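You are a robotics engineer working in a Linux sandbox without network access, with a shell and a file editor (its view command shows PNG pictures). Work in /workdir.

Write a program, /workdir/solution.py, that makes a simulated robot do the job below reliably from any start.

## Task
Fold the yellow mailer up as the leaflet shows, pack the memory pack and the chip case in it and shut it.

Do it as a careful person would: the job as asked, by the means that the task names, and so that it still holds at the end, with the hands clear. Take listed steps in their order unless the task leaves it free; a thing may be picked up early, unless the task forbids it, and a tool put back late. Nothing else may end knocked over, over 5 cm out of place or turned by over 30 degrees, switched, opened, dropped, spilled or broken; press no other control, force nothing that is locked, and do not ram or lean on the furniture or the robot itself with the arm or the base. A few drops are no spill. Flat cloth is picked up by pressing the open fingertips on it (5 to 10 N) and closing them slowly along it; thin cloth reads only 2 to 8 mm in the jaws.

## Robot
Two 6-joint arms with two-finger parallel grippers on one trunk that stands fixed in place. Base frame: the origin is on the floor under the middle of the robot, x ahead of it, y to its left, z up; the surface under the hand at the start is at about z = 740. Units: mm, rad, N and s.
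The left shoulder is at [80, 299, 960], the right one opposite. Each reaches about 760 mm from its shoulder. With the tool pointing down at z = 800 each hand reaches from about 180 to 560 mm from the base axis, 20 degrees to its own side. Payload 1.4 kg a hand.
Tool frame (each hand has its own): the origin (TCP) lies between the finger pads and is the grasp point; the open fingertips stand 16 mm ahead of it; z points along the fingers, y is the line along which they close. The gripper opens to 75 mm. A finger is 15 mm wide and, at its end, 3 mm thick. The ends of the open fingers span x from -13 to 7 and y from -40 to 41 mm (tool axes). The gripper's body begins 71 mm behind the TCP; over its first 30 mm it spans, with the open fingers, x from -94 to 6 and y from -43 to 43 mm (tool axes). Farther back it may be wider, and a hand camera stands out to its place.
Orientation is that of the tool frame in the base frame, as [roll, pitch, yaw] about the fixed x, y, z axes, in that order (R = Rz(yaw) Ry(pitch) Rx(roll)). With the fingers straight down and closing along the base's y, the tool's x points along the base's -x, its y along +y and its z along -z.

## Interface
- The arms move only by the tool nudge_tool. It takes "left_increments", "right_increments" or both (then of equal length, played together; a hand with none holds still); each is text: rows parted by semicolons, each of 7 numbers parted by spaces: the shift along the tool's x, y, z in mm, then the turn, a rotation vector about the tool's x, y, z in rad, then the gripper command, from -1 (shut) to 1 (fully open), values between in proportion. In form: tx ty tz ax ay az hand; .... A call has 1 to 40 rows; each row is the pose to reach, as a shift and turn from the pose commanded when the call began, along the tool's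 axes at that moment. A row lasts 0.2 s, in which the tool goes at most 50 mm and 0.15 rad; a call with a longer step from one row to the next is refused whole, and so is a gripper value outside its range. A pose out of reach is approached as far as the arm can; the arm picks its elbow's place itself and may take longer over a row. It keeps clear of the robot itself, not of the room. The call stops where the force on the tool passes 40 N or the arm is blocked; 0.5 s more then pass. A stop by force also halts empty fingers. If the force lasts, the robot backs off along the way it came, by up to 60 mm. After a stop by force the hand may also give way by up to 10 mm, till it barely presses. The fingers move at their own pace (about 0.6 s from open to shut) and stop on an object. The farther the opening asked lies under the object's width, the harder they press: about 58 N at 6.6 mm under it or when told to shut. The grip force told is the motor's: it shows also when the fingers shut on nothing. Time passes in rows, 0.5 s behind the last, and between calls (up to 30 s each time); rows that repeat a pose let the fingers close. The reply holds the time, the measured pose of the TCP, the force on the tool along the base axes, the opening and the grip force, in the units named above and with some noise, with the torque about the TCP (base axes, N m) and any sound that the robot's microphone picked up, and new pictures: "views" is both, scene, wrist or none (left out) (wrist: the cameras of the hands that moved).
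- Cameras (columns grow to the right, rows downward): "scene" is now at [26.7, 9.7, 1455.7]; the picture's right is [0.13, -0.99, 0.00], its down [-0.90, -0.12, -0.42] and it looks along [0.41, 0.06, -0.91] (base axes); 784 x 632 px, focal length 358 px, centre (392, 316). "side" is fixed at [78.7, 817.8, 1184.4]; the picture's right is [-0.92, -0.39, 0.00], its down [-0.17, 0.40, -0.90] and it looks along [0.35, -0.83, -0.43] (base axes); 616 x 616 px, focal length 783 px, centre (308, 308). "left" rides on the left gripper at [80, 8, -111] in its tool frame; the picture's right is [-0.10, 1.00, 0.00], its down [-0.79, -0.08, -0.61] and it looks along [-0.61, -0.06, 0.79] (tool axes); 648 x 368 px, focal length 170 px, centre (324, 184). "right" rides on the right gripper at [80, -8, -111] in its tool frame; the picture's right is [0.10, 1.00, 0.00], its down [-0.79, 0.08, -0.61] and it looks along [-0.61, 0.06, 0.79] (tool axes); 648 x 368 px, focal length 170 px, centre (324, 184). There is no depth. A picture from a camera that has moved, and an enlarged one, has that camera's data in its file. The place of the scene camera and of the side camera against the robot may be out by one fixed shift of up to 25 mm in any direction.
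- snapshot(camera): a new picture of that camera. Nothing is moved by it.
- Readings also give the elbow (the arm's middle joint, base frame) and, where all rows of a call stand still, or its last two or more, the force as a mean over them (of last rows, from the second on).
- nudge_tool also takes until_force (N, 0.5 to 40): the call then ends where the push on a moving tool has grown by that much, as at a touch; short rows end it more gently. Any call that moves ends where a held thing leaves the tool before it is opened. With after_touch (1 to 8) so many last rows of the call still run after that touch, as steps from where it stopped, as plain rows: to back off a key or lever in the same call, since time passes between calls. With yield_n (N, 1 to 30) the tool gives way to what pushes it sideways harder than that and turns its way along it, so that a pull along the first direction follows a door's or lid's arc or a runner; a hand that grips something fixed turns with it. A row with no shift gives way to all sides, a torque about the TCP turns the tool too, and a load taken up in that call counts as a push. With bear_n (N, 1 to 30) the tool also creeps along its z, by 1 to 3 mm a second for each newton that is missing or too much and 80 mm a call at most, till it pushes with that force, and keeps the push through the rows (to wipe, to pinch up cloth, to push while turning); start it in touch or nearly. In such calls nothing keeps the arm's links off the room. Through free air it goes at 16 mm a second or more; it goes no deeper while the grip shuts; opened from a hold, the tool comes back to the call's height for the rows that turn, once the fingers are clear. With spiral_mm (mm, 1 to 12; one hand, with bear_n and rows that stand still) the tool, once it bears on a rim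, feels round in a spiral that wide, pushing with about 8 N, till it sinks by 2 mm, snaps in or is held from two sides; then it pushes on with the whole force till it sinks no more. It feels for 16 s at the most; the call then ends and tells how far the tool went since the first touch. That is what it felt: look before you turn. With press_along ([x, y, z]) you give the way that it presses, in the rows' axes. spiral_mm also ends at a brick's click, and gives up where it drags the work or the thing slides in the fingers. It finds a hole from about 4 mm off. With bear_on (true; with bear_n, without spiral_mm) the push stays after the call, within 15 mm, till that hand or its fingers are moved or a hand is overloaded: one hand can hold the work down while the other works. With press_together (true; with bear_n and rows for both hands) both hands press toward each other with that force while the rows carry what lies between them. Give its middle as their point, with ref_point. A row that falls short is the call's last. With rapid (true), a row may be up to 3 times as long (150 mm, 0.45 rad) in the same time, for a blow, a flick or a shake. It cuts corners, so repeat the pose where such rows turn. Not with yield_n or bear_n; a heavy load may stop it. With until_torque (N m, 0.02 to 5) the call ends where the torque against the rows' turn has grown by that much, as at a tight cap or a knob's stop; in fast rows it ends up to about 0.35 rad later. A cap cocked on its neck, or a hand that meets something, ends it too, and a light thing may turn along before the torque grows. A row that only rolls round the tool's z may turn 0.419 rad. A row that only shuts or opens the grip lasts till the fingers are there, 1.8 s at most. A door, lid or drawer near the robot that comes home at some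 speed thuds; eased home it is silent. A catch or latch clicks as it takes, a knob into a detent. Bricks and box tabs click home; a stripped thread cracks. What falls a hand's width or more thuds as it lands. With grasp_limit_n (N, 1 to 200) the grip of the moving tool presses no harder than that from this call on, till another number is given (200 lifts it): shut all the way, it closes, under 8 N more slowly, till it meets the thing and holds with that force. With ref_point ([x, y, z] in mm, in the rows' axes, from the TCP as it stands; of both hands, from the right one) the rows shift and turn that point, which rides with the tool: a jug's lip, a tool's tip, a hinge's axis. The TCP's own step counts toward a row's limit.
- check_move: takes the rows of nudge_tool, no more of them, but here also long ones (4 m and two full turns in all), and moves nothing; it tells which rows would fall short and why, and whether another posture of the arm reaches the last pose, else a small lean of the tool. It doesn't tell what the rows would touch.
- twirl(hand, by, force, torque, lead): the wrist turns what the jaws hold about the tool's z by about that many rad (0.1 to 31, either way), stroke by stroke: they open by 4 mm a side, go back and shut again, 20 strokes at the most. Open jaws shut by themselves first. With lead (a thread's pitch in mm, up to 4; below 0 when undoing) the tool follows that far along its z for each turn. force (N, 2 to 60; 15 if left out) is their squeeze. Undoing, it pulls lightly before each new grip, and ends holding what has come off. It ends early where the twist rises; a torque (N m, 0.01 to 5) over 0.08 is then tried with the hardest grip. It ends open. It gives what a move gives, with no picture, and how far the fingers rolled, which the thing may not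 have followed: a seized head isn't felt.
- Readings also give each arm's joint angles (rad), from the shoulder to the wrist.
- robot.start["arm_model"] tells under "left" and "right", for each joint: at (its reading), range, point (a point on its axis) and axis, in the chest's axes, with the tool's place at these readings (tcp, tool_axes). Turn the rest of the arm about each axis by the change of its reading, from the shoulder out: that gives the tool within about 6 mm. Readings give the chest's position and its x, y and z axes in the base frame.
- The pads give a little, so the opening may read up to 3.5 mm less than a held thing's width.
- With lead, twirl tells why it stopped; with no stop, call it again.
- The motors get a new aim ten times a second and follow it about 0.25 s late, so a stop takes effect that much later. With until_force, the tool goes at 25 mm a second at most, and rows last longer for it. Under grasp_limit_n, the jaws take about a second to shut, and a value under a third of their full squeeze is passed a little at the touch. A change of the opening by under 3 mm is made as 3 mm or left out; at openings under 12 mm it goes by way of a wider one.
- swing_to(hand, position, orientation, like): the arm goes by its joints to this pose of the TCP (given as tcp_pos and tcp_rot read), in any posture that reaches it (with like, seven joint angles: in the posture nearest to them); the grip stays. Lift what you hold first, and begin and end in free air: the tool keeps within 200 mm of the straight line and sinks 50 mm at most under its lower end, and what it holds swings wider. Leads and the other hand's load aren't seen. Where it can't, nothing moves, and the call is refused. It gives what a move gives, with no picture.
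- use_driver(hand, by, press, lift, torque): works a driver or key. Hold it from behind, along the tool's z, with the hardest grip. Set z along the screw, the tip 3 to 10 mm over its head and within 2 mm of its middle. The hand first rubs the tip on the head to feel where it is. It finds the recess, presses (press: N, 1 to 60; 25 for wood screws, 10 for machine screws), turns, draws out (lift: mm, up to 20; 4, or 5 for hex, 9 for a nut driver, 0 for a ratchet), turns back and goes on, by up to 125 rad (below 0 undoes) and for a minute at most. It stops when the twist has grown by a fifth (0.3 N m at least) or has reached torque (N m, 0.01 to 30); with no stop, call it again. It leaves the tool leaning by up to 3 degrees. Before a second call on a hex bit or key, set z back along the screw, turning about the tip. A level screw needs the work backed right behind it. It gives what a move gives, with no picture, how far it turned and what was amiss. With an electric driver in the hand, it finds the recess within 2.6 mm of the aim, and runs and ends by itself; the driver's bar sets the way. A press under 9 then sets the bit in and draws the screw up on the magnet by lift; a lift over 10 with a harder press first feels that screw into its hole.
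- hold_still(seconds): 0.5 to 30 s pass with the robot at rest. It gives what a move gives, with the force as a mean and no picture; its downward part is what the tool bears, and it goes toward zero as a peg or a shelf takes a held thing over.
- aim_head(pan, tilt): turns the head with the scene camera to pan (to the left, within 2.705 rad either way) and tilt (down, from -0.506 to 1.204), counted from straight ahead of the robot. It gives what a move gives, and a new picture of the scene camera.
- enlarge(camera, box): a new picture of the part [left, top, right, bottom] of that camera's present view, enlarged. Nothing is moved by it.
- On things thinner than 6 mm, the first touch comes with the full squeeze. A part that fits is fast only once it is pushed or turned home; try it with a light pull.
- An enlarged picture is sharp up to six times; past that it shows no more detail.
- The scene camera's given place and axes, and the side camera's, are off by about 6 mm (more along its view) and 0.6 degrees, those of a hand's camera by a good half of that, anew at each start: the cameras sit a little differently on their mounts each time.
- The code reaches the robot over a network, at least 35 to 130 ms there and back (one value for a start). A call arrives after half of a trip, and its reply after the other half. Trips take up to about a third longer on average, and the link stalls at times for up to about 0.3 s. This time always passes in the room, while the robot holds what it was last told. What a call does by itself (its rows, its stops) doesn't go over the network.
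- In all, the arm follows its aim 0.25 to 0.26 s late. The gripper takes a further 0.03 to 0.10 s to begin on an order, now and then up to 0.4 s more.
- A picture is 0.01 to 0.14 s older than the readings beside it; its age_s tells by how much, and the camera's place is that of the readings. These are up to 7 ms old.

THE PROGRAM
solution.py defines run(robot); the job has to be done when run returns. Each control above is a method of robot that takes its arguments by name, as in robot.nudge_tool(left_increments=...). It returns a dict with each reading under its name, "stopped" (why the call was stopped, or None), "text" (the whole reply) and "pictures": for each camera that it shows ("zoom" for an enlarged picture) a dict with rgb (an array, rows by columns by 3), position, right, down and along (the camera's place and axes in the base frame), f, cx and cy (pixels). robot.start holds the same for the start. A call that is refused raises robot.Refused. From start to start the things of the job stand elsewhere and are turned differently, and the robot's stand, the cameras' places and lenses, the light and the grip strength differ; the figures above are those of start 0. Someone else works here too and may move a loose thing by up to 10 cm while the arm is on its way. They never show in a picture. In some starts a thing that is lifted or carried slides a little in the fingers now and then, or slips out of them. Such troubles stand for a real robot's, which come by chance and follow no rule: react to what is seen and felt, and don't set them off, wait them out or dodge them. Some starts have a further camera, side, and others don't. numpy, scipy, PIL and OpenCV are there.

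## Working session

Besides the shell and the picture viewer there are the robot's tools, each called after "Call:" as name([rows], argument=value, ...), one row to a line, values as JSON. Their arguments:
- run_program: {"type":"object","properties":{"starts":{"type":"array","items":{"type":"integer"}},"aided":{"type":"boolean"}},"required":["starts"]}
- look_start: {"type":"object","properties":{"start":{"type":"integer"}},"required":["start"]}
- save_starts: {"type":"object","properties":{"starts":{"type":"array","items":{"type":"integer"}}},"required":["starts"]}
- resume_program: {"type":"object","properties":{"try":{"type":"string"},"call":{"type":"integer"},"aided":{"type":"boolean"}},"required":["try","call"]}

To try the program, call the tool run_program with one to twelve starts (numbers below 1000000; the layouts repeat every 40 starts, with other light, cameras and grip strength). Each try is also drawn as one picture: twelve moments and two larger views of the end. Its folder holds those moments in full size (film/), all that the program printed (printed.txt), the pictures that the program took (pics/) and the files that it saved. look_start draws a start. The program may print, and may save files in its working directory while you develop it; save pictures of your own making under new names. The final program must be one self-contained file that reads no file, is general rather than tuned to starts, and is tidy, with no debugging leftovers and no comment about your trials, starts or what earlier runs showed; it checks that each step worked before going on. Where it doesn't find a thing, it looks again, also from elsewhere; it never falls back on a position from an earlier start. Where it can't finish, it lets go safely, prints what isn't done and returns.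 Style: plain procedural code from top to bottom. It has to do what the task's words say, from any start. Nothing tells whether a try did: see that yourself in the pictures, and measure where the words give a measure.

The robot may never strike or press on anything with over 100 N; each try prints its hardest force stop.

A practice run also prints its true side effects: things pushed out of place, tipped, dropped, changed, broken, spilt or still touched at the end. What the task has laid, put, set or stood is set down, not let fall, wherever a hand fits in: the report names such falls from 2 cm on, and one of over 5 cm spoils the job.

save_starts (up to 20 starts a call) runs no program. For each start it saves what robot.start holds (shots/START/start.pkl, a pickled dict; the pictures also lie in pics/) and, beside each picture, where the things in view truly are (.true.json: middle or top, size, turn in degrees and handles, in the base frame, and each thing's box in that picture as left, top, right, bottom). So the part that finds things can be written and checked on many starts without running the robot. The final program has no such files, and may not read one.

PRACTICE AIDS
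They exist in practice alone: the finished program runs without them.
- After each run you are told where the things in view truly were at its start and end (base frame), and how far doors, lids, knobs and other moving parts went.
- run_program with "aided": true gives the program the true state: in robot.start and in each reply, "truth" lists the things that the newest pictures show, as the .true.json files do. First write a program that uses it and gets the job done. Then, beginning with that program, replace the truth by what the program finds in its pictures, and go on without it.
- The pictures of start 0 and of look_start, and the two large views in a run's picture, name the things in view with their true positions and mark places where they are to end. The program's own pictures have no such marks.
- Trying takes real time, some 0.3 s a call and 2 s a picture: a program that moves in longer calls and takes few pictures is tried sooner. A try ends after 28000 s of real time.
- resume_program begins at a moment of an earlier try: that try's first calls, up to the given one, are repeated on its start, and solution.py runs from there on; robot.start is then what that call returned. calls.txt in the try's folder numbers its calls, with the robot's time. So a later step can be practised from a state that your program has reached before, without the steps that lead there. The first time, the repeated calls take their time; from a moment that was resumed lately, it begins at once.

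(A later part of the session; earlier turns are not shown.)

```bash
cd /workdir; cat dev/s1.py dev/s2.py dev/s3.py
```

```text
BACK=np.array([0,51.5,0]);FRONT=np.array([0,-51.5,0])
def shift(T,*d): return pose(world['box'][:3,:3]@np.array(d,float))@T
def lift_front(N=10):
    u=np.array([24,0,0]);g=60;at=np.array([0,-g/2,-3])
    L=H([6,94,1.4],28,135,-150)
    pad=lambda p:H(p,5,-90,0)@pose([0,-g/2,0])
    A=lambda a,N,Ft:(pad(u+BACK+161.8*VZ(a)+[0,0,-1.4]),fb(*(N*(-VZ(a+4*min(a/15,1))+[-.04,0,0])+Ft*VZ(a+90)),at=at))
    T=pad([24,-117,-1.4])
    move(left=[shift(L,0,0,40),shift(L,0,0,8)],right=[shift(T,0,0,40),shift(T,0,0,8)],grips=dict(left=SHUT,right=G(g)))
    move(30,left=[L,(L,fb(0,0,-16))],right=[T,(T,fb(0,0,-3,at=at))])
    move(30,right=[A(0,N,-3)],left=[(L,fb(0,-4,-16))]);report(*HANDS)
    move(70,right=[A(0,N,0),A(5,N,.8),A(10,N,1.6),A(15,N,2.2),A(25,N,2.2),A(35,N-1,2),A(45,N-2,1.8)]);report(*HANDS);Z()
    move(70,right=[A(35,5,1),A(25,2,0),A(22,0,0),shift(A(22,0,0)[0],0,-15,0)],left=[(L,fb(0,0,-16))]);Z()
    P=lambda a,w,s=38:H(np.array([45,0,0])+BACK+103*VZ(a)+s*VZ(w),90-w,-90,0)
    move(right=[shift(P(16,38),0,-25,35),shift(P(16,38),0,-25,-5),P(16,38)],grips=dict(right=OPEN));Z()
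    grip(right=SHUT);report('right');Z()
    if arms['right']['gap']<.5: raise Trouble('missed')
    lever=lambda a,w:(P(a,w),fb(*2.1*VZ(a+90)))
    move(60,right=[lever(30,40),lever(45,46),lever(60,54),lever(76,68),lever(92,84)]);report('right');Z();robot_wait(2)
    move(60,right=[lever(76,72),lever(62,64),P(52,60)]);Z()
    move(left=[L,shift(L,-15,0,25),shift(L,-110,10,110)]);Z()
    bend=lambda a,w:(P(a,w),fb(0,0,-2.9,at=-103*VZ(a)-38*VZ(w)))
    move(60,right=[bend(40,62),bend(28,66),bend(16,74),bend(8,80),bend(1,90)]);report('right');Z()
    move(left=[pose([330,300,900],np.diag([-1.,1,-1]))])
    B=world['box'];goal=flat_pose(380,0,-np.pi/2);way=[]
    for t in np.linspace(.25,1,4): world['box']=blend(B,goal,t);way.append(P(1,90))
    move(80,right=way+[(P(0,90),fb(0,0,-1))]);report('right');Z()
    move(80,right=[P(0,75),(P(0,58),fb(0,0,-1))]);world['box']=truebox()
    L=H([-50,13,1.4],28,180,-120);move(left=[shift(L,-60,0,80),shift(L,0,0,40),shift(L,0,0,8)]);move(30,left=[L,(L,fb(0,0,-15))])
    grip(right=G(40));move(right=[P(0,58,80),shift(P(0,58,80),120,0,30)]);Z()
def robot_wait(s): take_readings(world['robot'].hold_still(seconds=s))
def overfold_front():
    F=lambda w,s=50,f=0:(H(np.array([55,-51.5,0])+s*VZ(w)+4.5*VZ(w-90),20,-10,0),fb(*(f*VZ(w+90))))
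    move(right=[shift(F(35)[0],0,0,45)],grips=dict(right=SHUT));move(right=[F(35)])
    move(60,right=[F(55),F(75,f=1),F(90,f=2),F(105,f=3),F(120,f=3.5),F(135,f=3.5)]);report('right');Z();insist('right');report('right');Z()
    robot_wait(4);untrim('right')
    move(60,right=[F(x) for x in(120,100,80,65)]);up(60,'right');Z()
def unpin(h,d=100): relax(h);up(d,h)
def W(a,u,r,d,ln=45,az=0,f=0):
    return H(np.array([u,51.5,0])+r*VZ(180-a)+d*VZ(270-a),ln,az,-90),fb(*(f*VZ(90-a)))
def overfold_back(a0=45):
    move(right=[shift(W(a0,165,108,26,58,-10)[0],20,-70,50),W(a0,165,108,26,58,-10)],grips=dict(right=SHUT))
    L=H([-138,-18,1.4],28,180,-90);unpin('left',70);pin('left',L,16,70)
    move(80,right=[W(a0,58,108,22,58,-10)]);Z()
    move(60,right=[W(58,56,108,14,56,-5,f=.7),W(70,54,108,10,52,0,f=1)]);report('right');Z()
    move(60,right=[W(85,50,112,7,48,10,f=1.3),W(100,40,120,7,az=12,f=1.5),W(115,40,120,7,az=12,f=1.5),W(128,40,120,7,az=12,f=1.5),W(138,40,120,7,az=12,f=1.5)]);report('right');Z()
    robot_wait(4);Z()
    move(60,right=[W(a,40,120,7,az=12) for a in(125,110,95)]+[W(78,50,112,10,az=0),W(78,160,112,10,az=-5)]);Z()
    move(right=[H([170,-60,130],20,0,-20)])
def ear_point(front,e,rho,s,off,w=80):
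    "right side; point off mm behind the ear at fold e"
    sg=-1 if front else 1;up_=VZ(w)*[1,-sg,1];n=VZ(w+90)*[1,-sg,1];e=np.radians(e);U=np.array([1.,0,0])
    return np.array([87.5,sg*51.5,0])+s*up_+rho*(np.cos(e)*U+np.sin(e)*n)-off*(np.cos(e)*n-np.sin(e)*U),np.cos(e)*n-np.sin(e)*U
def EF(e,f=0,off=6):
    p,d=ear_point(True,e,34,18,off,76);az=np.interp(e,[0,60,120,160],[-28,-12,0,0])
    return H(p,46,az,az*.5),fb(*(f*d))
def EB(e,f=0,off=6):
    p,d=ear_point(False,e,34,22,off,74)
    return H(p,55,np.interp(e,[30,100],[0,-20]),-95),fb(*(f*d))
def EC(e,f=0,off=6):
    p,d=ear_point(False,e,34,22,off,74)
    return H(p,np.interp(e,[110,160],[46,38]),np.interp(e,[110,160],[-32,-50]),-18),fb(*(f*d))
def front_ear():
    move(right=[shift(EF(0,off=20)[0],20,0,70),EF(0,off=20)],grips=dict(right=SHUT))
    for es in((0,15,30,45),(60,75,90),(105,120,135),(150,160)):
        move(60,right=[EF(e,1.1) for e in es]);report('right');Z([80,-30,30],70)
    robot_wait(4)
    move(60,right=[EF(e) for e in(140,120,100,85)]);move(right=[shift(EF(85)[0],50,0,20)]);Z([80,-30,30],70)
def back_ear():
    move(right=[shift(EB(0,off=20)[0],45,-60,20),shift(EB(0,off=20)[0],45,0,10),EB(0,off=20)])
    for es in((0,15,30,45),(60,75,90,105)):
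        move(60,right=[EB(e,1.1) for e in es]);report('right');Z([80,30,30],70)
    move(right=[EB(80),EB(50),shift(EB(50)[0],45,-10,10),shift(EC(45,off=12)[0],45,-10,10),EC(45,off=12)]);Z([80,30,30],70)
    for es in((60,75,90),(105,120,135),(150,160)):
        move(60,right=[EC(e,1) for e in es]);report('right');Z([80,30,30],70)
    robot_wait(4)
    move(60,right=[EC(e) for e in(140,120,100,85)]);move(right=[shift(EC(85)[0],50,0,20)]);Z([80,30,30],70)
def pin2(): unpin('left',75);pin('left',H([-50,5,1.4],28,-155,180),15,75)
OTHER=dict(left='right',right='left');SIDE=dict(left=-1,right=1)
def at(hand,p,ln=0,az=0,cam=-90,push=(0,0,0),pad=0,arm=(0,0,0)):
    "pose and push, given as for the right hand and mirrored for the left; pad: offset along tool y of the point that is placed"
    T=hold(p,lean(ln,az),azi(cam))@pose([0,-pad,0]);f=np.array(push,float);arm=np.array(arm,float)
    if hand=='left': T=mirror(T);f=f*[-1,1,1];arm=arm*[-1,1,1]
    T=world['box']@T;f=world['box'][:3,:3]@f
    return T,np.r_[f,np.cross(T[:3,1]*pad*SIDE[hand]+world['box'][:3,:3]@arm,f)]
def off(hand,step,*d): return pose(world['box'][:3,:3]@(np.array(d,float)*[SIDE[hand],1,1]))@step[0]
def go(hand,way,speed=120,g=None): return move(speed,{} if g is None else {hand:g},**{hand:way})
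def pin_flap(hand,N=18,z=70):
    P=at(hand,[140,-12,1.4],28,0,-90,(0,0,-N))
    go(hand,[off(hand,P,0,0,z),off(hand,P,0,0,8)],g=SHUT);go(hand,[P[0],P],30)
def ZS(p=(0,0,50),s=150):
    R=world['robot'];R.truth={};pic=world['scene'];zoom_on('scene',pic,inverse(reported_camera(pic)),carry(world['box'],np.array(p)+s*np.vstack([np.eye(3),-np.eye(3)])),0)
    sh=lambda n:''.join(w[0] for w in n.split()) if n!='lid' else n
    print('  S%d'%R.n,' '.join('%s=%g'%(sh(n),t['now']) for n,t in sorted(R.truth.items()) if 'now' in t and abs(t['now'])>.2))
def front_ear(h):
    def E(e,f=0,o=6):
        p,d=ear_point(True,e,34,18,o,80);az=np.interp(e,[0,60,120,160],[-28,-12,0,0]);return at(h,p,46,az,az*.5,f*d)
    go(h,[off(h,E(0,o=16),20,0,70),off(h,E(0,o=16),0,0,15)],g=SHUT)
    go(h,[off(h,E(0,o=16),0,0,5)]+[E(e,1.1) for e in(0,15,30,45,60,75,90,105,120,135,150,160)],60);report(h);Z()
    robot_wait(3)
    go(h,[E(e) for e in(140,120,100,85)]+[off(h,E(85),50,0,20)],80);Z()
def back_ear(h):
    def B(e,f=0,o=6):
        p,d=ear_point(False,e,34,22,o,78);return at(h,p,55,np.interp(e,[30,100],[0,-20]),-95,f*d)
    def C(e,f=0,o=6):
        p,d=ear_point(False,e,34,22,o,78);return at(h,p,np.interp(e,[110,160],[46,38]),np.interp(e,[110,160],[-32,-50]),-18,f*d)
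    go(h,[off(h,B(0,o=20),45,-60,20),off(h,B(0,o=20),45,0,10),B(0,o=20)])
    for es in((0,15,30,45),(60,75,90,105)):
        go(h,[B(e,1.1) for e in es],60);report(h);Z()
    go(h,[B(80),B(50),off(h,B(50),45,-10,10),off(h,C(45,o=12),45,-10,10),C(45,o=12)]);Z()
    for es in((60,75,90),(105,120,135),(150,160)):
        go(h,[C(e,1) for e in es],60);report(h);Z()
    robot_wait(3)
    go(h,[C(e) for e in(140,120,100,85)]+[off(h,C(85),50,0,20)],80);Z()
def UZ(a): a=np.radians(a);return np.array([np.cos(a),0,np.sin(a)])
def both(way,speed=120,g=None): return move(speed,{} if g is None else dict(left=g,right=g),**{h:way(h) for h in HANDS})
def nudge_walls(h):
    B=lambda w,f=0:at(h,np.array([76,51.5,0])+32*VZ(180-w)+6*VZ(270-w),58,8,-90,f*VZ(90-w))
    go(h,[off(h,B(48),60,-50,25),off(h,B(48),55,0,10),B(48)],g=SHUT);go(h,[B(60),B(75,.7),B(90,1.2),B(95,1.5)],60);report(h);Z()
    go(h,[B(75),off(h,B(70),60,0,10),off(h,B(70),70,-90,70)]);Z()
    F=lambda w,f=0:at(h,np.array([55,-51.5,0])+48*VZ(w)+4.5*VZ(w-90),20,-10,0,f*VZ(w+90))
    go(h,[off(h,F(48),0,0,45),F(48)]);go(h,[F(60),F(75,.4),F(90,.9),F(95,1.2)],60);report(h);Z()
    go(h,[F(70),off(h,F(70),0,0,45),off(h,F(70),130,20,45)]);Z()
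OUT=np.array([90.8,0,0])
def lift_flaps(N=6):
    g=50
    A=lambda h,a,N,Ft:at(h,OUT+125*UZ(a)+[0,0,-1.4],8+a/5,0,-90,-N*UZ(a+4*min(a/15,1))+Ft*UZ(a+90),-g/2)
    S=lambda h,f=0:at(h,[225,0,-1.4],8,0,-90,(0,0,-f),-g/2)
    both(lambda h:[off(h,S(h),0,0,50),off(h,S(h),0,0,10)],g=G(g))
    both(lambda h:[S(h),S(h,3)],30);report(*HANDS)
    both(lambda h:[A(h,0,N,-3)],30);report(*HANDS);Z()
    both(lambda h:[A(h,0,N,0),A(h,5,N,.4),A(h,10,N,.8),A(h,15,N,1.2),A(h,25,N-.5,1.5),A(h,38,N-1.5,1.5)],70);report(*HANDS);Z()
    both(lambda h:[A(h,28,3,.5),A(h,18,1,0),A(h,15,0,0),off(h,A(h,15,0,0),20,0,0)],70);Z()
def raise_flaps():
    P=lambda h,a,f=0:at(h,OUT+108*UZ(a)+5*UZ(a-90)+[0,-8,0],np.interp(a,[10,90],[52,38]),np.interp(a,[10,90],[-5,-28]),-100,f*UZ(a+90))
    both(lambda h:[off(h,P(h,8),45,0,25),off(h,P(h,8),35,0,3)],g=SHUT)
    for s in((8,20,35),(50,65,80,90)):
        both(lambda h:[P(h,a,1.3*(a>15)) for a in s],60);report(*HANDS);Z()
TOP=np.array([87.5,0,59])
def RA(h,a,f=0): return at(h,OUT+108*UZ(a)+5*UZ(a-90)+[0,-8,0],np.interp(a,[10,90],[52,38]),np.interp(a,[10,90],[-5,-28]),-100,f*UZ(a+90))
def RO(h,b,f=0,g=60):
    return at(h,TOP+np.interp(b,[170,240],[42,38])*UZ(b)+np.interp(b,[90,130,240,270],[8,5,4,4.8])*UZ(b-90)+[0,-6,0],np.interp(b,[90,170],[38,24]),np.interp(b,[90,170,200],[-28,-65,-88]),np.interp(b,[90,200],[-100,-90]),f*UZ(b+90),g/2)+(G(g),)
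def pin_floor(h,N=16):
    P=at(h,[25,-15,1.4],28,-40,-60,(0,0,-N))
    go(h,[off(h,P,40,0,130),off(h,P,10,0,60),off(h,P,0,0,10)],g=SHUT);go(h,[P[0],P],30);report(h)
def follow(h,way,speed=60,gain=.7,show=None):
    "go through the stances one by one, making up for what the load holds the hand back"
    a=arms[h]
    for step in way:
        go(h,[step],speed);a['trim']=np.clip(a['trim']+gain*(a['goal']-a['q']),-TRIM,TRIM)
        if show: report(h);Z(*show)
TRIM=np.array([.04,.04,.04,.12,.12,.05])
def roll(h):
    C=[70*SIDE[h],0,40]
    go(h,[off(h,RA(h,6),45,0,30),off(h,RA(h,6),35,0,6)],g=SHUT)
    go(h,[RA(h,a,1.5*(a>15)) for a in(8,20,35,50,65,80)],60);report(h);Z();save('j0')
    follow(h,[RO(h,b,f,g) for b,f,g in((100,2,0),(120,3,12),(140,3,34),(160,3,56),(180,3,60),(200,3,54),(220,3,46),(238,3,34),(255,2,22))],show=(C,90))
    untrim(h);save('j')
def seat(h):
    C=[70*SIDE[h],0,40]
    S=lambda f:at(h,[87.4,-6,20],22,-90,-90,(0,0,-f))
    go(h,[S(0)],50);r=grip(20,**{h:SHUT});print(r['text']);report(h);Z(C,80)
    for f in(5,10,15,20,25): go(h,[S(f)],30);report(h);Z(C,80)
    relax(h);go(h,[tip(h)],g=G(35));Z(C,80)
    up(70,h);Z()
def lift_walls(h,N=10):
    o=OTHER[h];g=60;U=np.array([24,0,0])
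    L=lambda *f:at(o,[-6,94,1.4],28,45,-30,f)
    pad=lambda p,f=(0,0,0):at(h,p,5,-90,0,f,g/2)
    A=lambda a,N,Ft:pad(U+BACK+161.8*VZ(a)+[0,0,-1.4],N*(-VZ(a+4*min(a/15,1))+[-.04,0,0])+Ft*VZ(a+90))
    T=pad([24,-117,-1.4]);L0=L(0,0,0)
    move(grips={o:SHUT,h:G(g)},**{o:[off(o,L0,0,0,40),off(o,L0,0,0,8)],h:[off(h,T,0,0,40),off(h,T,0,0,8)]})
    move(30,**{o:[L0,L(0,0,-16)],h:[T,pad([24,-117,-1.4],(0,0,-3))]})
    move(30,**{h:[A(0,N,-3)],o:[L(0,-4,-16)]})
    go(h,[A(0,N,0),A(5,N,.8),A(10,N,1.6),A(15,N,2.2),A(25,N,2.2),A(35,N-1,2),A(45,N-2,1.8)],70);Z()
    move(70,**{h:[A(35,5,1),A(25,2,0),A(22,0,0),off(h,A(22,0,0),0,-15,0)],o:[L(0,0,-16)]});Z()
    P=lambda a,w,s=38,f=(0,0,0),arm=(0,0,0):at(h,np.array([45,0,0])+BACK+103*VZ(a)+s*VZ(w),90-w,-90,0,f,0,arm)
    go(h,[off(h,P(16,38),0,-25,35),off(h,P(16,38),0,-25,-5),P(16,38)],g=OPEN)
    grip(**{h:SHUT})
    if arms[h]['gap']<.5: raise Trouble('missed')
    lever=lambda a,w:P(a,w,f=2.1*VZ(a+90))
    go(h,[lever(30,40),lever(45,46),lever(60,54),lever(76,68),lever(92,84)],60);Z();robot_wait(2)
    go(h,[lever(76,72),lever(62,64),P(52,60)],60)
    go(o,[L0,off(o,L0,15,0,25),off(o,L0,110,10,110)])
    bend=lambda a,w:P(a,w,f=(0,0,-2.9),arm=-103*VZ(a)-38*VZ(w))
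    go(h,[bend(40,62),bend(28,66),bend(16,74),bend(8,80),bend(1,90)],60);Z()
    go(o,[pose([330,-300*SIDE[o],900],np.diag([-1.,1,-1]))])
    B=world['box'];goal=flat_pose(380,0,-np.pi/2);way=[]
    for t in np.linspace(.25,1,4): world['box']=blend(B,goal,t);way.append(P(1,90))
    go(h,way+[P(0,90,f=(0,0,-1)),P(0,75),P(0,58,f=(0,0,-1))],80);world['box']=truebox()
    pin_flap(o)
    grip(**{h:G(40)});go(h,[P(0,58,80),off(h,P(0,58,80),120,0,30)]);Z()
def overfold_back(h,a0=42):
    W=lambda a,u,r,d,ln=45,az=0,f=0:at(h,np.array([u,51.5,0])+r*VZ(180-a)+d*VZ(270-a),ln,az,-90,f*VZ(90-a))
    go(h,[off(h,W(a0,165,108,26,58,-10),20,-70,50),W(a0,165,108,26,58,-10)],g=SHUT)
    go(h,[W(a0,58,108,22,58,-10)],80)
    go(h,[W(58,56,108,14,56,-5,.7),W(70,54,108,10,52,0,1),W(85,50,110,7,48,10,1.3),W(100,40,110,7,az=12,f=1.5),W(115,40,105,7,az=12,f=1.7),W(130,40,100,6,az=12,f=2)],60);report(h);Z()
    for f in(4,5.5): go(h,[W(148,40,100,4,az=12,f=f)],40);robot_wait(2);report(h);Z()
    robot_wait(2);Z()
    go(h,[W(a,40,105,7,az=12) for a in(130,115,100)]+[W(84,50,112,10,az=0),W(84,160,112,10,az=-5)],60);Z()
    go(h,[at(h,[170,-60,130],20,0,-20)])
def overfold_front(h):
    F=lambda w,f=0:at(h,np.array([22,-51.5,0])+48*VZ(w)+4.5*VZ(w-90),20,-10,0,f*VZ(w+90))
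    go(h,[off(h,F(35),0,0,60),F(35)],g=SHUT)
    go(h,[F(55),F(75,1),F(90,2),F(105,3),F(120,3.5),F(135,4),F(146,10.5)],60);report(h);Z();robot_wait(4);Z()
    go(h,[F(135,2)]+[F(w) for w in(120,100,80,70)],60);up(60,h);Z()
def roll(h):
    C=[70*SIDE[h],0,40]
    go(h,[off(h,RA(h,6),45,0,30),off(h,RA(h,6),35,0,6)],g=SHUT)
    go(h,[RA(h,a,1.5*(a>15)) for a in(8,20,35,50,65,80)],60);report(h);Z();save('j0')
def RO(h,b,rho,f=0,g=60,drag=0):
    return at(h,TOP+rho*UZ(b)+np.interp(b,[90,130,240,270],[8,5,4,4.8])*UZ(b-90)+[0,-6,0],np.interp(b,[90,170],[38,24]),np.interp(b,[90,170,200],[-28,-65,-88]),np.interp(b,[90,200],[-100,-90]),f*UZ(b+90)+[0,0,-drag],g/2)+(G(g),)
def roll(h):
    C=[70*SIDE[h],0,40]
    go(h,[off(h,RA(h,6),45,0,30),off(h,RA(h,6),35,0,6)],g=SHUT)
    go(h,[RA(h,a,1.5*(a>15)) for a in(8,20,35,50,65,80)],60);report(h);Z()
    follow(h,[RO(h,*x) for x in((100,42,2,0),(120,42,3,12),(140,40,3,30),(160,34,4,48),(180,28,5,50),(200,28,5,48,1),(220,32,4,44,2))]);report(h,OTHER[h]);Z(C,80);untrim(h)
    go(h,[SE(h,0,16)+(G(40),)],50);report(h);Z(C,80)
def SE(h,f,z): return at(h,[87.4,-6,z],22,-90,-90,(0,0,-f))
def seat(h):
    C=[70*SIDE[h],0,40];n=world.get('clicks',0)
    for i in range(3):
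        grip(**{h:G(10)});report(h);Z(C,80)
        go(h,[SE(h,2,6)],20);report(h);Z(C,80)
        if world.get('clicks',0)>n: break
        go(h,[SE(h,0,18)],40)
    go(h,[SE(h,0,14)],40);grip(**{h:G(35)});up(90,h);Z()
def leave_pin(h):
    P=at(h,[25,-15,1.4],28,-40,-60);go(h,[P[0],off(h,P,5,0,30),off(h,P,15,0,80),off(h,P,200,0,130)])
```

```bash
cd /workdir; cat dev/s4.py dev/s5.py; cat dev/x1.py dev/x3.py dev/x4.py; cat dev/dry.py dev/off.py dev/dr.py
```

```text
DOWN=np.diag([-1.,1,-1])
def item_pose(name):
    R=world['robot'];R.truth={};R.snapshot(camera='scene');t=R.truth[name];return np.array(t['centre'][:2]),np.radians(t['yaw'])
def pack(h,name,width,ln,along,spot,turn,tilt):
    "item frame: x toward the end on the camera's side, origin under its middle"
    c,yaw=item_pose(name);best=None
    grasp=hold([along,0,3+ln*.08],lean(ln,0),azi(0))
    for k in(0,1):
        T=twist([*c,TABLE_Z,0,0,yaw+k*np.pi])@grasp;q=joints_for(arms[h],pose([0,0,40])@T,Q0)
        if q is not None and(best is None or abs(q[5])<best[0]): best=abs(q[5]),T
    T=best[1];U=lambda d:pose([0,0,d])@T
    swing(**{h:U(70)},grips={h:OPEN});go(h,[U(15)]);settle(h);go(h,[T],40);grip(30,**{h:SHUT});report(h)
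    P=world['box']@pose(spot+np.array([0,0,width/2*np.sin(np.radians(tilt))]),spin([np.radians(tilt),0,0])@spin([0,0,np.radians(turn)]))@grasp,NO_PUSH
    go(h,[U(25)],60);go(h,[U(85)]);swing(**{h:off(h,P,150,-20,85)});go(h,[off(h,P,0,-20,70)]);settle(h);Z()
    go(h,[off(h,P,0,-16,38-spot[2]),off(h,P,0,-3,7)],80);settle(h);go(h,[P[0],(P[0],fb(0,0,-1.5))],20);report(h);Z()
    go(h,[P[0]]);grip(**{h:G(width+8)});go(h,[off(h,P,0,-3,12),off(h,P,0,-16,45),off(h,P,0,-20,70),off(h,P,220,-40,100)]);Z()
    print(world['robot'].truth.get(name))
def packs():
    pack('left','memory pack',36,15,5,np.array([0,7,1.4]),180,16)
    pack('right','chip case',48,30,10,np.array([0,4,17.4]),-90,0)
Q0=np.array([0.3,0.6,1.5,0.8,1.57,0.0])
def pin_items(h,N=14):
    P=at(h,[12,5,34.4],46,-30,-30,(0,0,-N))
    go(h,[off(h,P,60,-25,70),off(h,P,10,-8,40),off(h,P,0,0,10)],g=SHUT);go(h,[P[0],P],30);report(h)
def wing(h,top=152):
    def W(w,f=0,o=4):
        a=np.radians(w);r=np.array([np.cos(a),-np.sin(a),0]);n=np.array([-np.sin(a),-np.cos(a),0]);az=np.interp(w,[0,90,150],[0,-3,-22])
        return at(h,np.array([79.2,52,112])+40*r-o*n,50,az,az,f*n)
    swing({h:SHUT},**{h:off(h,W(0,o=14),100,-30,10)});go(h,[off(h,W(0,o=14),45,0,5),W(0,o=14)])
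    for s in((0,15,30),(45,60,75),(90,105,120),(135,top)):
        go(h,[W(w,2.5*(w>0)) for w in s],60);report(h);Z()
    robot_wait(4);Z()
    go(h,[W(w) for w in(135,115,95,80)]+[off(h,W(80),80,0,10)],80);Z()
def leave_items(h):
    P=at(h,[12,5,34.4],46,-30,-30);go(h,[P[0],off(h,P,10,-15,40),off(h,P,40,-45,60),off(h,P,200,-60,80)])
def at2(hand,p,z,x,push=(0,0,0)):
    T=hold(p,z,x);f=np.array(push,float)
    if hand=='left': T=mirror(T);f=f*[-1,1,1]
    return world['box']@T,np.r_[world['box'][:3,:3]@f,0,0,0]
def FW(a): a=np.radians(a);return np.array([0,-np.sin(a),np.cos(a)])
UU=np.array([1.,0,0]);LIDH=np.array([0,51.5,59.1])
def tuck(h,top=80):
    b=np.radians(30)
    K=lambda t,r=33,f=0:at2(h,LIDH+99.8*FW(3)+r*FW(t)+25*UU,-(np.cos(b)*FW(t)+np.sin(b)*UU),UU,f*np.array([0,.25,-1]))
    swing({h:G(60)},**{h:off(h,K(3,80),110,-20,-10)});go(h,[off(h,K(3,70),20,0,0),K(3)]);settle(h);Z((0,0,120))
    grip(**{h:SHUT});report(h)
    go(h,[K(3,f=4),K(20,f=5),K(40,f=5)],60);report(h);Z((0,0,120))
    go(h,[K(60,f=5),K(top,f=5)],60);report(h);Z((0,0,120));robot_wait(3)
    go(h,[K(65,f=3),K(50)],60);grip(**{h:G(40)});go(h,[K(50,75)]);Z((0,0,120))
def VH(h,lam,tau,g,Mt=240,Ml=270,u=15,ln=22):
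    "open hand astride the tuck crease"
    l,t=np.radians([lam,tau]);apex=LIDH+99.8*FW(lam)+1.4/np.cos(t/2)*FW(lam+tau/2-90)
    if lam+tau>91: d=g/(np.tan(l)-np.tan(l+t));r=-d/np.cos(l+t);rho=99.8-d/np.cos(l)
    else: r=(g-6)/np.sin(l+t);rho=99.8
    front=apex+r*FW(lam+tau);Ff=Mt/r;Fr=max(0,(Ml-Ff*(r+99.8*np.cos(t)))/rho)
    f=Ff*FW(lam+tau+90)+Fr*FW(lam+90)
    return at(h,front+[u,g/2,1.5],ln,0,0,f*[0,.5,1])+(G(g),)
def shut(h):
    C=(0,0,90)
    go(h,[off(h,VH(h,3,45,36,0,0),30,-10,25),off(h,VH(h,3,45,36,0,0),0,0,10)],g=G(36));Z(C)
    follow(h,[VH(h,3,50,36,30,0),VH(h,3,70,40,130,0),VH(h,3,90,40,230,0),VH(h,8,106,38,240,200)],show=(C,130))
    follow(h,[VH(h,l,108,g) for l,g in((20,40),(32,44),(42,52),(50,60),(56,68),(62,72))],show=(C,130))
    save('v')
def VH(h,lam,tau,g,fv=0,fz=0,u=15,ln=22):
    "open hand astride the tuck crease"
    l,t=np.radians([lam,tau]);apex=LIDH+99.8*FW(lam)+1.4/np.cos(t/2)*FW(lam+tau/2-90)
    r=-g/(np.tan(l)-np.tan(l+t))/np.cos(l+t) if lam+tau>100 else 34
    return at(h,apex+r*FW(lam+tau)+[u,g/2,1.5],ln,0,0,(0,fv,-fz))
def prefold(h):
    C=(0,0,90);g=40
    go(h,[off(h,VH(h,5,42,g),30,-10,25),off(h,VH(h,5,42,g),0,0,10)],g=G(g))
    go(h,[VH(h,6,48,g,0,1),VH(h,10,62,g,.5,2.5),VH(h,14,80,g,1,4.5),VH(h,16,102,g,1,5.5)],50);report(h);Z(C,130);robot_wait(2)
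    follow(h,[VH(h,l,t,g,fv,fz) for l,t,fv,fz in((26,98,-1.5,5.5),(36,92,-1.5,5),(46,86,-1,4.5),(57,78,-.5,4),(68,70,0,3.5))],show=(C,130));robot_wait(3);untrim(h)
    go(h,[VH(h,55,68,g),VH(h,40,64,g),off(h,VH(h,40,64,g),20,0,30)],60);Z(C,130)
def backstop(h):
    P=at(h,[0,67,-1.4],36,8,8,(0,0,-10))
    go(h,[off(h,P,150,10,150),off(h,P,30,10,90),off(h,P,0,8,10)],g=SHUT);go(h,[off(h,P,0,0,6),P[0],P],30);report(h)
def TF(h,lam,tau,F=0,r=38,o=1.4):
    p=LIDH+99.8*FW(lam)+r*FW(lam+tau)-(o+2)*FW(lam+tau+90)
    return at(h,p+[12,0,0],40,-45,0,F*FW(lam+tau+90))
def enter(h):
    C=(0,0,70)
    go(h,[off(h,TF(h,42,62),0,-15,25)],g=SHUT);Z(C,110)
    follow(h,[TF(h,*x) for x in((44,66,.5),(46,85,2.5),(48,102,4),(50,112,4.5),(57,112,4.5),(64,110,4.5))],show=(C,110));untrim(h)
    go(h,[TF(h,64,100,0),off(h,TF(h,64,100),0,-20,10),off(h,TF(h,64,100),0,-25,70)],50);Z(C,110)
def press_lid(h):
    L=lambda lam,F=0:at(h,LIDH+75*FW(lam)-3*FW(lam+90)+[8,0,0],15,-30,0,(0,0,-F))
    go(h,[off(h,L(55),0,0,15),L(62),L(75,4),L(88,6),L(90,9)],50);report(h);Z((0,0,70),110);robot_wait(6)
    go(h,[L(90),off(h,L(90),0,0,60)],50);Z((0,0,70),110)
def backstop(h):
    P=at(h,[0,71,-1.4],36,0,0,(0,0,-10))
    swing({h:SHUT},**{h:off(h,P,150,10,70)});go(h,[off(h,P,20,10,30),off(h,P,0,3,10)]);go(h,[off(h,P,0,0,6),P[0],P],30);report(h)
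def TF(h,lam,tau,F=0,Ft=0,r=38):
    a=lam+tau;p=LIDH+99.8*FW(lam)+r*FW(a)-3.4*FW(a+90)
    return at(h,p+[12,0,0],np.interp(a,[90,160],[28,40]),np.interp(a,[90,160],[-10,-45]),0,F*FW(a+90)+Ft*FW(a))
def enter(h):
    C=(0,0,70)
    go(h,[off(h,TF(h,39,48),0,0,35),off(h,TF(h,39,48),0,0,8)],g=SHUT);Z(C,110)
    follow(h,[TF(h,*x) for x in((42,55,.7),(46,72,2.5,-1),(48,88,4.3,-1),(49,102,5),(50,112,5),(57,112,4.7),(64,110,4.5,.5))],show=(C,110));untrim(h)
    go(h,[TF(h,64,100),off(h,TF(h,64,100),0,-20,10),off(h,TF(h,64,100),0,-25,70)],50);Z(C,110)
def VH(h,lam,tau,r,fv=0,fz=0,g=None,u=15,ln=22):
    "open hand astride the tuck crease"
    l,t=np.radians([lam,tau]);apex=LIDH+99.8*FW(lam)+1.4/np.cos(t/2)*FW(lam+tau/2-90)
    g=g or -r*np.cos(l+t)*(np.tan(l)-np.tan(l+t))
    return at(h,apex+r*FW(lam+tau)+[u,g/2,1.5],ln,0,0,(0,fv,-fz))+(G(g),)
def LP(h,lam,F,rho=46,u=15,ln=22):
    return at(h,LIDH+rho*FW(lam)-1.4*FW(lam+90)+[u,-37.5,1.5],ln,0,0,(0,0,-F))+(OPEN,)
def shut(h):
    C=(0,0,90)
    go(h,[off(h,VH(h,5,42,33,g=38),30,-10,25),off(h,VH(h,5,42,33,g=38),0,0,10)],g=G(38))
    follow(h,[VH(h,l,t,33,fv,fz,38) for l,t,fv,fz in((6,50,.3,1),(9,65,1,3),(12,85,2,4.5),(14,102,2.3,5))]+[VH(h,16,117,33,1.5,4.5)]*2,show=(C,130));robot_wait(4);report(h);Z(C,130);save('t')
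    follow(h,[VH(h,l,t,31,fv,fz) for l,t,fv,fz in((24,116,0,3.5),(33,116,-.5,3.5),(42,116,-.5,3.7),(50,116,-.5,4),(57,115,-.5,4.5),(65,113,-.5,5))],show=(C,130))
    follow(h,[LP(h,68,5),LP(h,80,6)],show=(C,130));untrim(h);go(h,[LP(h,90,10)],40);report(h);Z(C,130);robot_wait(6)
    go(h,[LP(h,90,0),off(h,LP(h,90,0),20,0,60)],50);Z(C,130);robot_wait(20);Z(C,130)
def SW(h,N=0): return at(h,[87.5,-38,45],56,-90,-90,(0,0,-N))
def hold_side(h,N=8):
    P=SW(h);swing({h:G(36)},**{h:off(h,P,60,-10,60)});go(h,[off(h,P,0,-14,32)]);settle(h);go(h,[P],50);grip(**{h:G(3)});go(h,[SW(h,N)],40);report(h)
def leave_side(h):
    P=SW(h);go(h,[P],60);grip(**{h:G(24)});go(h,[off(h,P,0,-14,32),off(h,P,110,-10,60)])
def VG(h,lam,tau,r,fb_=0,fl=0,g=None,th=None,u=48,ln=28):
    "open hand astride the tuck crease, leaning th toward the robot; fb_: push on the flap, fl: push on the lid"
    l,t=np.radians([lam,tau]);apex=LIDH+99.8*FW(lam)+1.4/np.cos(t/2)*FW(lam+tau/2-90)
    th=max(0,lam-30) if th is None else th;k=np.radians(lam-th)
    g=g or -r*np.cos(k+t)*(np.tan(k)-np.tan(k+t));b=np.radians(ln)
    return at2(h,apex+r*FW(lam+tau)+u*UU+g/2*FW(th-90)+1.5*FW(th),-(np.cos(b)*FW(th)+np.sin(b)*UU),UU,fb_*FW(lam+tau+90)+fl*FW(lam+90))+(G(g),)
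def LP(h,lam,F,th=0,g=75,rho=70,u=48,ln=28):
    b=np.radians(ln);return at2(h,LIDH+rho*FW(lam)-1.4*FW(lam+90)+u*UU-g/2*FW(th-90)+1.5*FW(th),-(np.cos(b)*FW(th)+np.sin(b)*UU),UU,F*FW(lam+90))+(G(g),)
def shut(h):
    C=(0,0,90);o=OTHER[h]
    A=VG(h,5,42,33,g=38);go(h,[off(h,A,30,-10,25),off(h,A,0,0,10)],g=G(38))
    follow(h,[VG(h,l,t,33,f,fl,38) for l,t,f,fl in((7,50,1,-.7),(11,65,3,-1.2),(15,85,5,-.8),(18,102,5.5,0))]+[VG(h,22,114,33,5.5,1)],show=(C,130));robot_wait(3);save('t')
    follow(h,[VG(h,l,115,32,f,2.6) for l,f in((31,5),(40,4.5),(49,4),(57,4),(64,4),(69,4))],show=(C,130));report(o)
    go(h,[LP(h,69,2.5,25,50),LP(h,70,2.5,10,75)],50);report(h);Z(C,130);leave_side(o);save('u')
    follow(h,[LP(h,80,4)],show=(C,130));untrim(h);go(h,[LP(h,90,8)],40);report(h);Z(C,130);robot_wait(6)
    go(h,[LP(h,90,0),off(h,LP(h,90,0),20,0,60)],50);Z(C,130);robot_wait(20);Z(C,130)
def VG(h,lam,tau,r,fv=0,fz=0,g=None,th=None,u=15,ln=22):
    "open hand astride the tuck crease, leaning th toward the robot"
    l,t=np.radians([lam,tau]);apex=LIDH+99.8*FW(lam)+1.4/np.cos(t/2)*FW(lam+tau/2-90)
    th=max(0,lam-30) if th is None else th;k=np.radians(lam-th)
    g=g or -r*np.cos(k+t)*(np.tan(k)-np.tan(k+t));b=np.radians(ln)
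    return at2(h,apex+r*FW(lam+tau)+u*UU+g/2*FW(th-90)+1.5*FW(th),-(np.cos(b)*FW(th)+np.sin(b)*UU),UU,(0,fv,-fz))+(G(g),)
def LP(h,lam,F,th=0,g=75,rho=70,u=15,ln=22):
    b=np.radians(ln);return at2(h,LIDH+rho*FW(lam)-1.4*FW(lam+90)+u*UU-g/2*FW(th-90)+1.5*FW(th),-(np.cos(b)*FW(th)+np.sin(b)*UU),UU,F*FW(lam+90))+(G(g),)
def shut2(h):
    C=(0,0,90);untrim(h)
    follow(h,[VG(h,l,116,29,fv,fz) for l,fv,fz in((31,0,5),(40,0,4.5),(49,0,4),(57,0,4),(64,0,4),(69,0,4))],show=(C,130))
    go(h,[LP(h,69,2.5,25,45),LP(h,70,2.5,10,75)],50);report(h);Z(C,130);save('u')
    follow(h,[LP(h,80,4)],show=(C,130));untrim(h);go(h,[LP(h,90,8)],40);report(h);Z(C,130);robot_wait(6)
    go(h,[LP(h,90,0),off(h,LP(h,90,0),20,0,60)],50);Z(C,130);robot_wait(20);Z(C,130)
def run(robot):
    robot=Spy(robot);set_up_arms(robot)
    D=np.diag([-1.,1,-1])
    swing(left=pose([300,420,930],D),right=pose([300,-420,930],D))
    r=robot.aim_head(pan=0,tilt=1.1);p=r['pictures']['scene'];world['scene']=p;C=reported_camera(p)
    M=search_blank(p,C)
    z=zoom_on('scene',p,inverse(C)@M,outline_points()[0],15)
    T=fit_blank(z,inverse(C)@M,(25,18,12,8,4,3,2));M=C@T
    sys.path.insert(0,'/workdir/dev');import vis0
    world['box']=B=vis0.truepose(list(robot.truth.values()));print(B[:3,3],np.degrees(yaw_of(B)))
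    world['scene camera']=B@inverse(T)
    P=[([120,-20,130],0,0,-90),([130,20,90],25,0,-30),([120,-40,70],35,-70,-90),([100,60,110],20,-45,0),([150,-60,70],40,0,-90),([110,120,100],30,-60,-120),([150,0,60],40,-70,0),([100,0,120],15,0,-140),([100,0,70],45,-30,-30)]
    for i,(p,ln,az,cam) in enumerate(P):
        T=hold(p,lean(ln,az),azi(cam))
        swing(right=B@T,left=B@mirror(T),grips=dict(left=SHUT,right=SHUT))
        robot.hold_still(seconds=.5);take_readings(robot.last)
        for h in HANDS:
            pre=tip(h);ok=sight_blank(h)
            if ok: d=gap(arms[h]['sightings'][-1][1]@inverse(arms[h]['mount']),pre);print(i,h,'predict err',d[:3],np.degrees(d[3:]))
            else: print(i,h,'FAILED')
    for h in HANDS: print(np.sqrt((arms[h]['misfit']**2).mean(0)),np.degrees(arms[h]['offsets']),arms[h]['mount'][:3,3])
    for p,ln,az,cam in (([120,0],0,0,-90),([100,-20],30,-70,-90),([110,20],30,0,-30)):
        H=lambda z:hold([*p,z],lean(ln,az),azi(cam))
        swing(right=B@H(50),left=B@mirror(H(50)))
        move(right=[B@H(8)],left=[B@mirror(H(8))]);move(30,right=[B@H(-6)],left=[B@mirror(H(-6))]);report(*HANDS)
        for h in HANDS:
            T=tip(h);low=abs(T[2,0])*4+abs(T[2,1])*2.5;print(low);arms[h]['touches'].append((arms[h]['q'],TABLE_Z+CARD+low))
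        move(right=[B@H(50)],left=[B@mirror(H(50))])
    for h in HANDS: fit_arm(arms[h]);print(arms[h]['mount'][:3,3],[tip_at(arms[h],q)[2,3]-z for q,z in arms[h]['touches']])
    T=hold([120,-20,100],lean(15,0),azi(-90))
    swing(right=B@T,left=B@mirror(T))
    save('cal')
    L=lambda p:B@hold(p,lean(30,180),azi(-90))
    move(left=[L([0,10,40]),L([0,10,5])]);move(30,left=[L([0,10,-20])]);report('left')
    save('pin')
    R=lambda v,z,ln=10:B@hold([35,v,z],lean(ln,-20),azi(0))
    move(right=[R(-120,60),R(-120,8)]);report('right')
    move(30,right=[R(-120,-5)]);report('right')
    def arc(a,r=45,off=5): a=np.radians(a);return R(-51.5-r*np.cos(a)-off*np.sin(a),r*np.sin(a)-off*np.cos(a))
    move(60,right=[R(-95,-5),R(-95,5),arc(30,42,0)]);report('right');truth()
    move(60,right=[arc(45,40,0),arc(60)]);report('right');truth()
def run(robot):
    robot=Spy(robot);set_up_arms(robot)
    D=np.diag([-1.,1,-1])
    swing(left=pose([300,420,930],D),right=pose([300,-420,930],D))
    r=robot.aim_head(pan=0,tilt=1.1);p=r['pictures']['scene'];world['scene']=p;C=reported_camera(p)
    M=search_blank(p,C)
    z=zoom_on('scene',p,inverse(C)@M,outline_points()[0],15)
    T=fit_blank(z,inverse(C)@M,(25,18,12,8,4,3,2));M=C@T
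    sys.path.insert(0,'/workdir/dev');import vis0
    world['box']=B=vis0.truepose(list(robot.truth.values()));print(B[:3,3],np.degrees(yaw_of(B)))
    world['scene camera']=B@inverse(T)
    P=[([120,-20,130],0,0,-90),([130,20,90],25,0,-30),([120,-40,70],35,-70,-90),([100,60,110],20,-45,0),([150,-60,70],40,0,-90),([110,120,100],30,-60,-120),([150,0,60],40,-70,0),([100,0,120],15,0,-140),([100,0,70],45,-30,-30)]
    for i,(p,ln,az,cam) in enumerate(P):
        T=hold(p,lean(ln,az),azi(cam))
        swing(right=B@T,left=B@mirror(T))
        if i==0: print([calibrate_mount(h) for h in HANDS],[arms[h]['mount'][:3,3] for h in HANDS])
        if i>5: report(*HANDS);settle(*HANDS);report(*HANDS)
        else: robot.hold_still(seconds=.5);take_readings(robot.last)
        for h in HANDS:
            pre=tip(h);ok=sight_blank(h)
            if ok: d=gap(arms[h]['sightings'][-1][1],pre);print(i,h,'predict err',d[:3],np.degrees(d[3:]),clearance(arms['left']['q'],arms['right']['q']))
            else: print(i,h,'FAILED')
    for h in HANDS: print(np.sqrt((arms[h]['misfit']**2).mean(0)),np.degrees(arms[h]['offsets']))
    T=hold([120,-20,100],lean(15,0),azi(-90))
    swing(right=B@T,left=B@mirror(T),grips=dict(left=SHUT,right=SHUT))
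    save('cal')
    L=lambda p:B@hold(p,lean(20,180),azi(-90))
    move(left=[L([-65,0,40]),L([-65,0,5])]);move(30,left=[L([-65,0,-10])]);report('left')
    R=lambda v,z,ln=0:B@hold([45,v,z],lean(ln,-90),azi(0))
    move(right=[R(-122,60),R(-122,8)]);report('right')
    move(30,right=[R(-122,-3)]);report('right')
    move(20,right=[R(-110,-2)]);report('right');truth()
    move(20,right=[R(-109,4)]);report('right');truth()
    move(20,right=[R(-106,10)]);report('right');truth()
    def arc(a,r=45,off=5): a=np.radians(a);return R(-51.5-r*np.cos(a)-off*np.sin(a),r*np.sin(a)-off*np.cos(a))
    move(40,right=[arc(a) for a in(25,35,45)]);report('right');truth()
    move(40,right=[arc(a) for a in(35,20,10)]);report('right');truth()
    move(40,right=[arc(a) for a in(25,45,60,75,90)]);report('right');truth()
    move(40,right=[arc(a) for a in(75,60,45,30)]);report('right');truth()
    robot.hold_still(seconds=10);truth()
    move(40,right=[arc(a) for a in(45,60,75,90,105,120)]);report('right');truth()
    move(40,right=[arc(a) for a in(105,90,75,60,45)]);report('right');truth()
    robot.hold_still(seconds=20);truth()
    save('a')
def run(robot):
    robot=Spy(robot);set_up_arms(robot);rng=np.random.default_rng(1);world['box']=flat_pose(385,0,-np.pi/2);D=[]
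    swing(left=pose([300,300,930],np.diag([-1.,1,-1])),right=pose([300,-300,930],np.diag([-1.,1,-1])))
    n=0
    while n<44:
        T=at('right',[rng.uniform(130,330),rng.uniform(-110,130),rng.uniform(110,200)],rng.uniform(0,50),rng.uniform(-90,40),rng.uniform(-140,0))[0]
        Ts=dict(right=T,left=world['box']@mirror(inverse(world['box'])@T))
        q={h:joints_for(arms[h],Ts[h],np.array([0.3,0.6,1.5,0.8,1.57,0.0])) for h in HANDS}
        if any(x is None or x[2]<.7 or x[2]>2.85 for x in q.values()): continue
        n+=1;sp=rng.choice([.01,.025,.05]);d=rng.choice([-1,1],6)*rng.uniform(.05,.08,6);P={}
        for h in HANDS:
            q0=q[h]-d;c=int(np.max(np.abs(q0-arms[h]['goal']))/.11)+2
            P[h]=(c,q0)
        c=max(p[0] for p in P.values());k=int(.065/sp)+1
        try: play({h:[(x,NO_PUSH) for x in np.r_[np.linspace(arms[h]['goal'],P[h][1],c+1)[1:],[P[h][1]],np.linspace(P[h][1],q[h],k+1)[1:]]] for h in HANDS})
        except Trouble as e: print(e);continue
        for h in HANDS: D.append((h,arms[h]['command'].copy(),arms[h]['q'].copy(),d,k,np.array(robot.last[h+'_contact_force'])))
    pickle.dump((D,arms),open('fr.pkl','wb'))
# dry run: exec after off.py and the scripts; checks reach and clearances along the paths
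import inspect
LOG=[]
class Fake:
    n=0;truth={};start={'pictures':{}};Refused=Exception
    def hold_still(s,seconds): return {}
world['robot']=Fake()
FOLDS={};SKIP=['table']
def play(paths,grips={},rest=1,**o):
    count=max(len(p) for p in paths.values());worst=[999,999,9];near={}
    for h in paths: arms[h]['grip']=grips.get(h,arms[h]['grip'])
    for i in range(count):
        for h,p in paths.items():
            a=arms[h];q,push,*jw=p[min(i,len(p)-1)];a['grip']=jw[0] if jw else a['grip'];T,J=joint_chain(a,q+a['offsets'])
            a.update(goal=q,q=q,push=push,gap=2.5,command=q+J.T@np.r_[push[:3],push[3:]+np.cross(T[:3,:3]@TIP[:3,3],push[:3])]/STIFFNESS)
            worst[1]=min(worst[1],base_clear(h,a['command']));worst[2]=min(worst[2],a['command'][2])
            if FOLDS:
                for x in boxclear(tip(h),(a['grip']+1)*37.5,FOLDS,h,6).split():
                    k,d=x.split(':');d=tuple(map(int,d.split('@')))
                    if d[0]<8 and k not in SKIP: near[k]=min(near.get(k,(99,0)),d)
        worst[0]=min(worst[0],clearance(arms['left']['command'],arms['right']['command']),clearance(arms['left']['q'],arms['right']['q'])+8)
    f=[x for x in inspect.stack() if x.function not in('play','move','pin','up','unpin','swing','grip','go','both')][0]
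    if worst[0]<42 or worst[1]<22 or worst[2]<.55: print('  !',f.function,f.lineno,list(paths),'clr %d base %d j3 %.2f'%tuple(worst))
    if near: print('  near',f.function,f.lineno,near)
    LOG.append(count*.2+.9)
def _no(*a,**k): return None
Z=report=insist=settle=save=closeup=_no
def truebox(): return world['box']
def begin(x,y,yaw):
    world['box']=flat_pose(x,y,np.radians(yaw));LOG.clear()
    for h,s in zip(HANDS,(1,-1)):
        q=joints_for(arms[h],pose([330,250*s,900],np.diag([-1.,1,-1])),Q0);arms[h].update(q=q,goal=q,command=q,push=NO_PUSH,grip=SHUT)

def state(skip='',**k):
    SKIP[1:]=[a+b for b in skip.split() for a in('','l','r')]
    for n,v in k.items():
        n=n.replace('_',' ')
        if n in PANELS: FOLDS[n]=v
        else: FOLDS['left '+n]=FOLDS['right '+n]=v
exec(open('/workdir/dev/lib.py').read())
class _R: pass
load(_R.__new__(_R) if 0 else type('r',(),dict(start={},Refused=Exception))(),'028_start3/ck_a.pkl')
world['box']=flat_pose(375,0,-np.pi/2)
Q0=np.array([0.3,0.6,1.5,0.8,1.57,0.0])
def chk(left=None,right=None,gl=0,gr=0):
    q={h:joints_for(arms[h],T,Q0) for h,T in(('left',left),('right',right)) if T is not None}
    s=' '.join('%s:%s'%(h[0],'NO' if x is None else 'base%d j3=%.1f j6=%d'%(base_clear(h,x),x[2],np.degrees(x[5]))) for h,x in q.items())
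    if len(q)==2 and all(x is not None for x in q.values()): s+=' clr %d'%clearance(q['left'],q['right'],gl,gr)
    return s
def cmdq(h,step):
    T,push,*_=step if isinstance(step,tuple) else (step,NO_PUSH);a=arms[h]
    q=joints_for(a,T,Q0)
    if q is None: return None
    F,J=joint_chain(a,q+a['offsets']);return q+J.T@np.r_[push[:3],push[3:]+np.cross(F[:3,:3]@TIP[:3,3],push[:3])]/STIFFNESS
def chkc(left,right,gl=0,gr=0):
    a,b=cmdq('left',left),cmdq('right',right)
    if a is None or b is None: return -99
    return int(clearance(a,b,gl,gr))
def bc(T,g,folds,hand='right',skip=(),zmin=0):
    h=hand_pts(hand,g);h=h[-h[:,2]>=zmin];P=carry(inverse(world['box'])@T,h[:,:3]);best=(P[:,2]+1.4-h[:,3]).min() if 'table' not in skip else 99
    for name,M in panel_poses(folds).items():
        if name in skip: continue
        p=carry(inverse(M),P);near=np.abs(p[:,2])-h[:,3]-1.4<best
        if not near.any(): continue
        poly=np.array(PANELS[name][3],np.float32)
        d=np.array([max(0,-cv2.pointPolygonTest(poly,(float(a),float(b)),True)) for a,b in p[near,:2]])
        best=min(best,(np.hypot(d,p[near,2])-h[near,3]-1.4).min())
    return best
def reach(h,T,m=12):
    "margin of reach: elbow angle at the box shifted by m away, base clearance at the box shifted near"
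    q=joints_for(arms[h],pose([m,0,0])@T,Q0);q2=joints_for(arms[h],pose([-m,0,0])@T,Q0)
    return None if q is None or q2 is None else (round(q[2],2),int(base_clear(h,q2)))
# dry run of x2.py from its checkpoint; argv[1]: state(...) arguments
import glob
exec(open('/workdir/dev/off.py').read())
for f in sorted(glob.glob('/workdir/dev/s[0-9].py'))+['/workdir/dev/x2.py','/workdir/dev/dry.py']: exec(compile(open(f).read(),f.split('/')[-1],'exec'))
ZS=Z;_load=load
def load(r,p):
    _load(type('r',(),dict(start={},Refused=Exception))(),p);world['robot']=Fake()
    for a in arms.values(): a['command']=a['command'][:6]
    return world['robot']
TRAY=dict(front=89,back=89,lid=2,outer=90,top=90,inner=90,front_ear=90,back_ear=90)
if len(sys.argv)>1: exec('state(%s)'%sys.argv[1])
run(None);print('time',sum(LOG))
```

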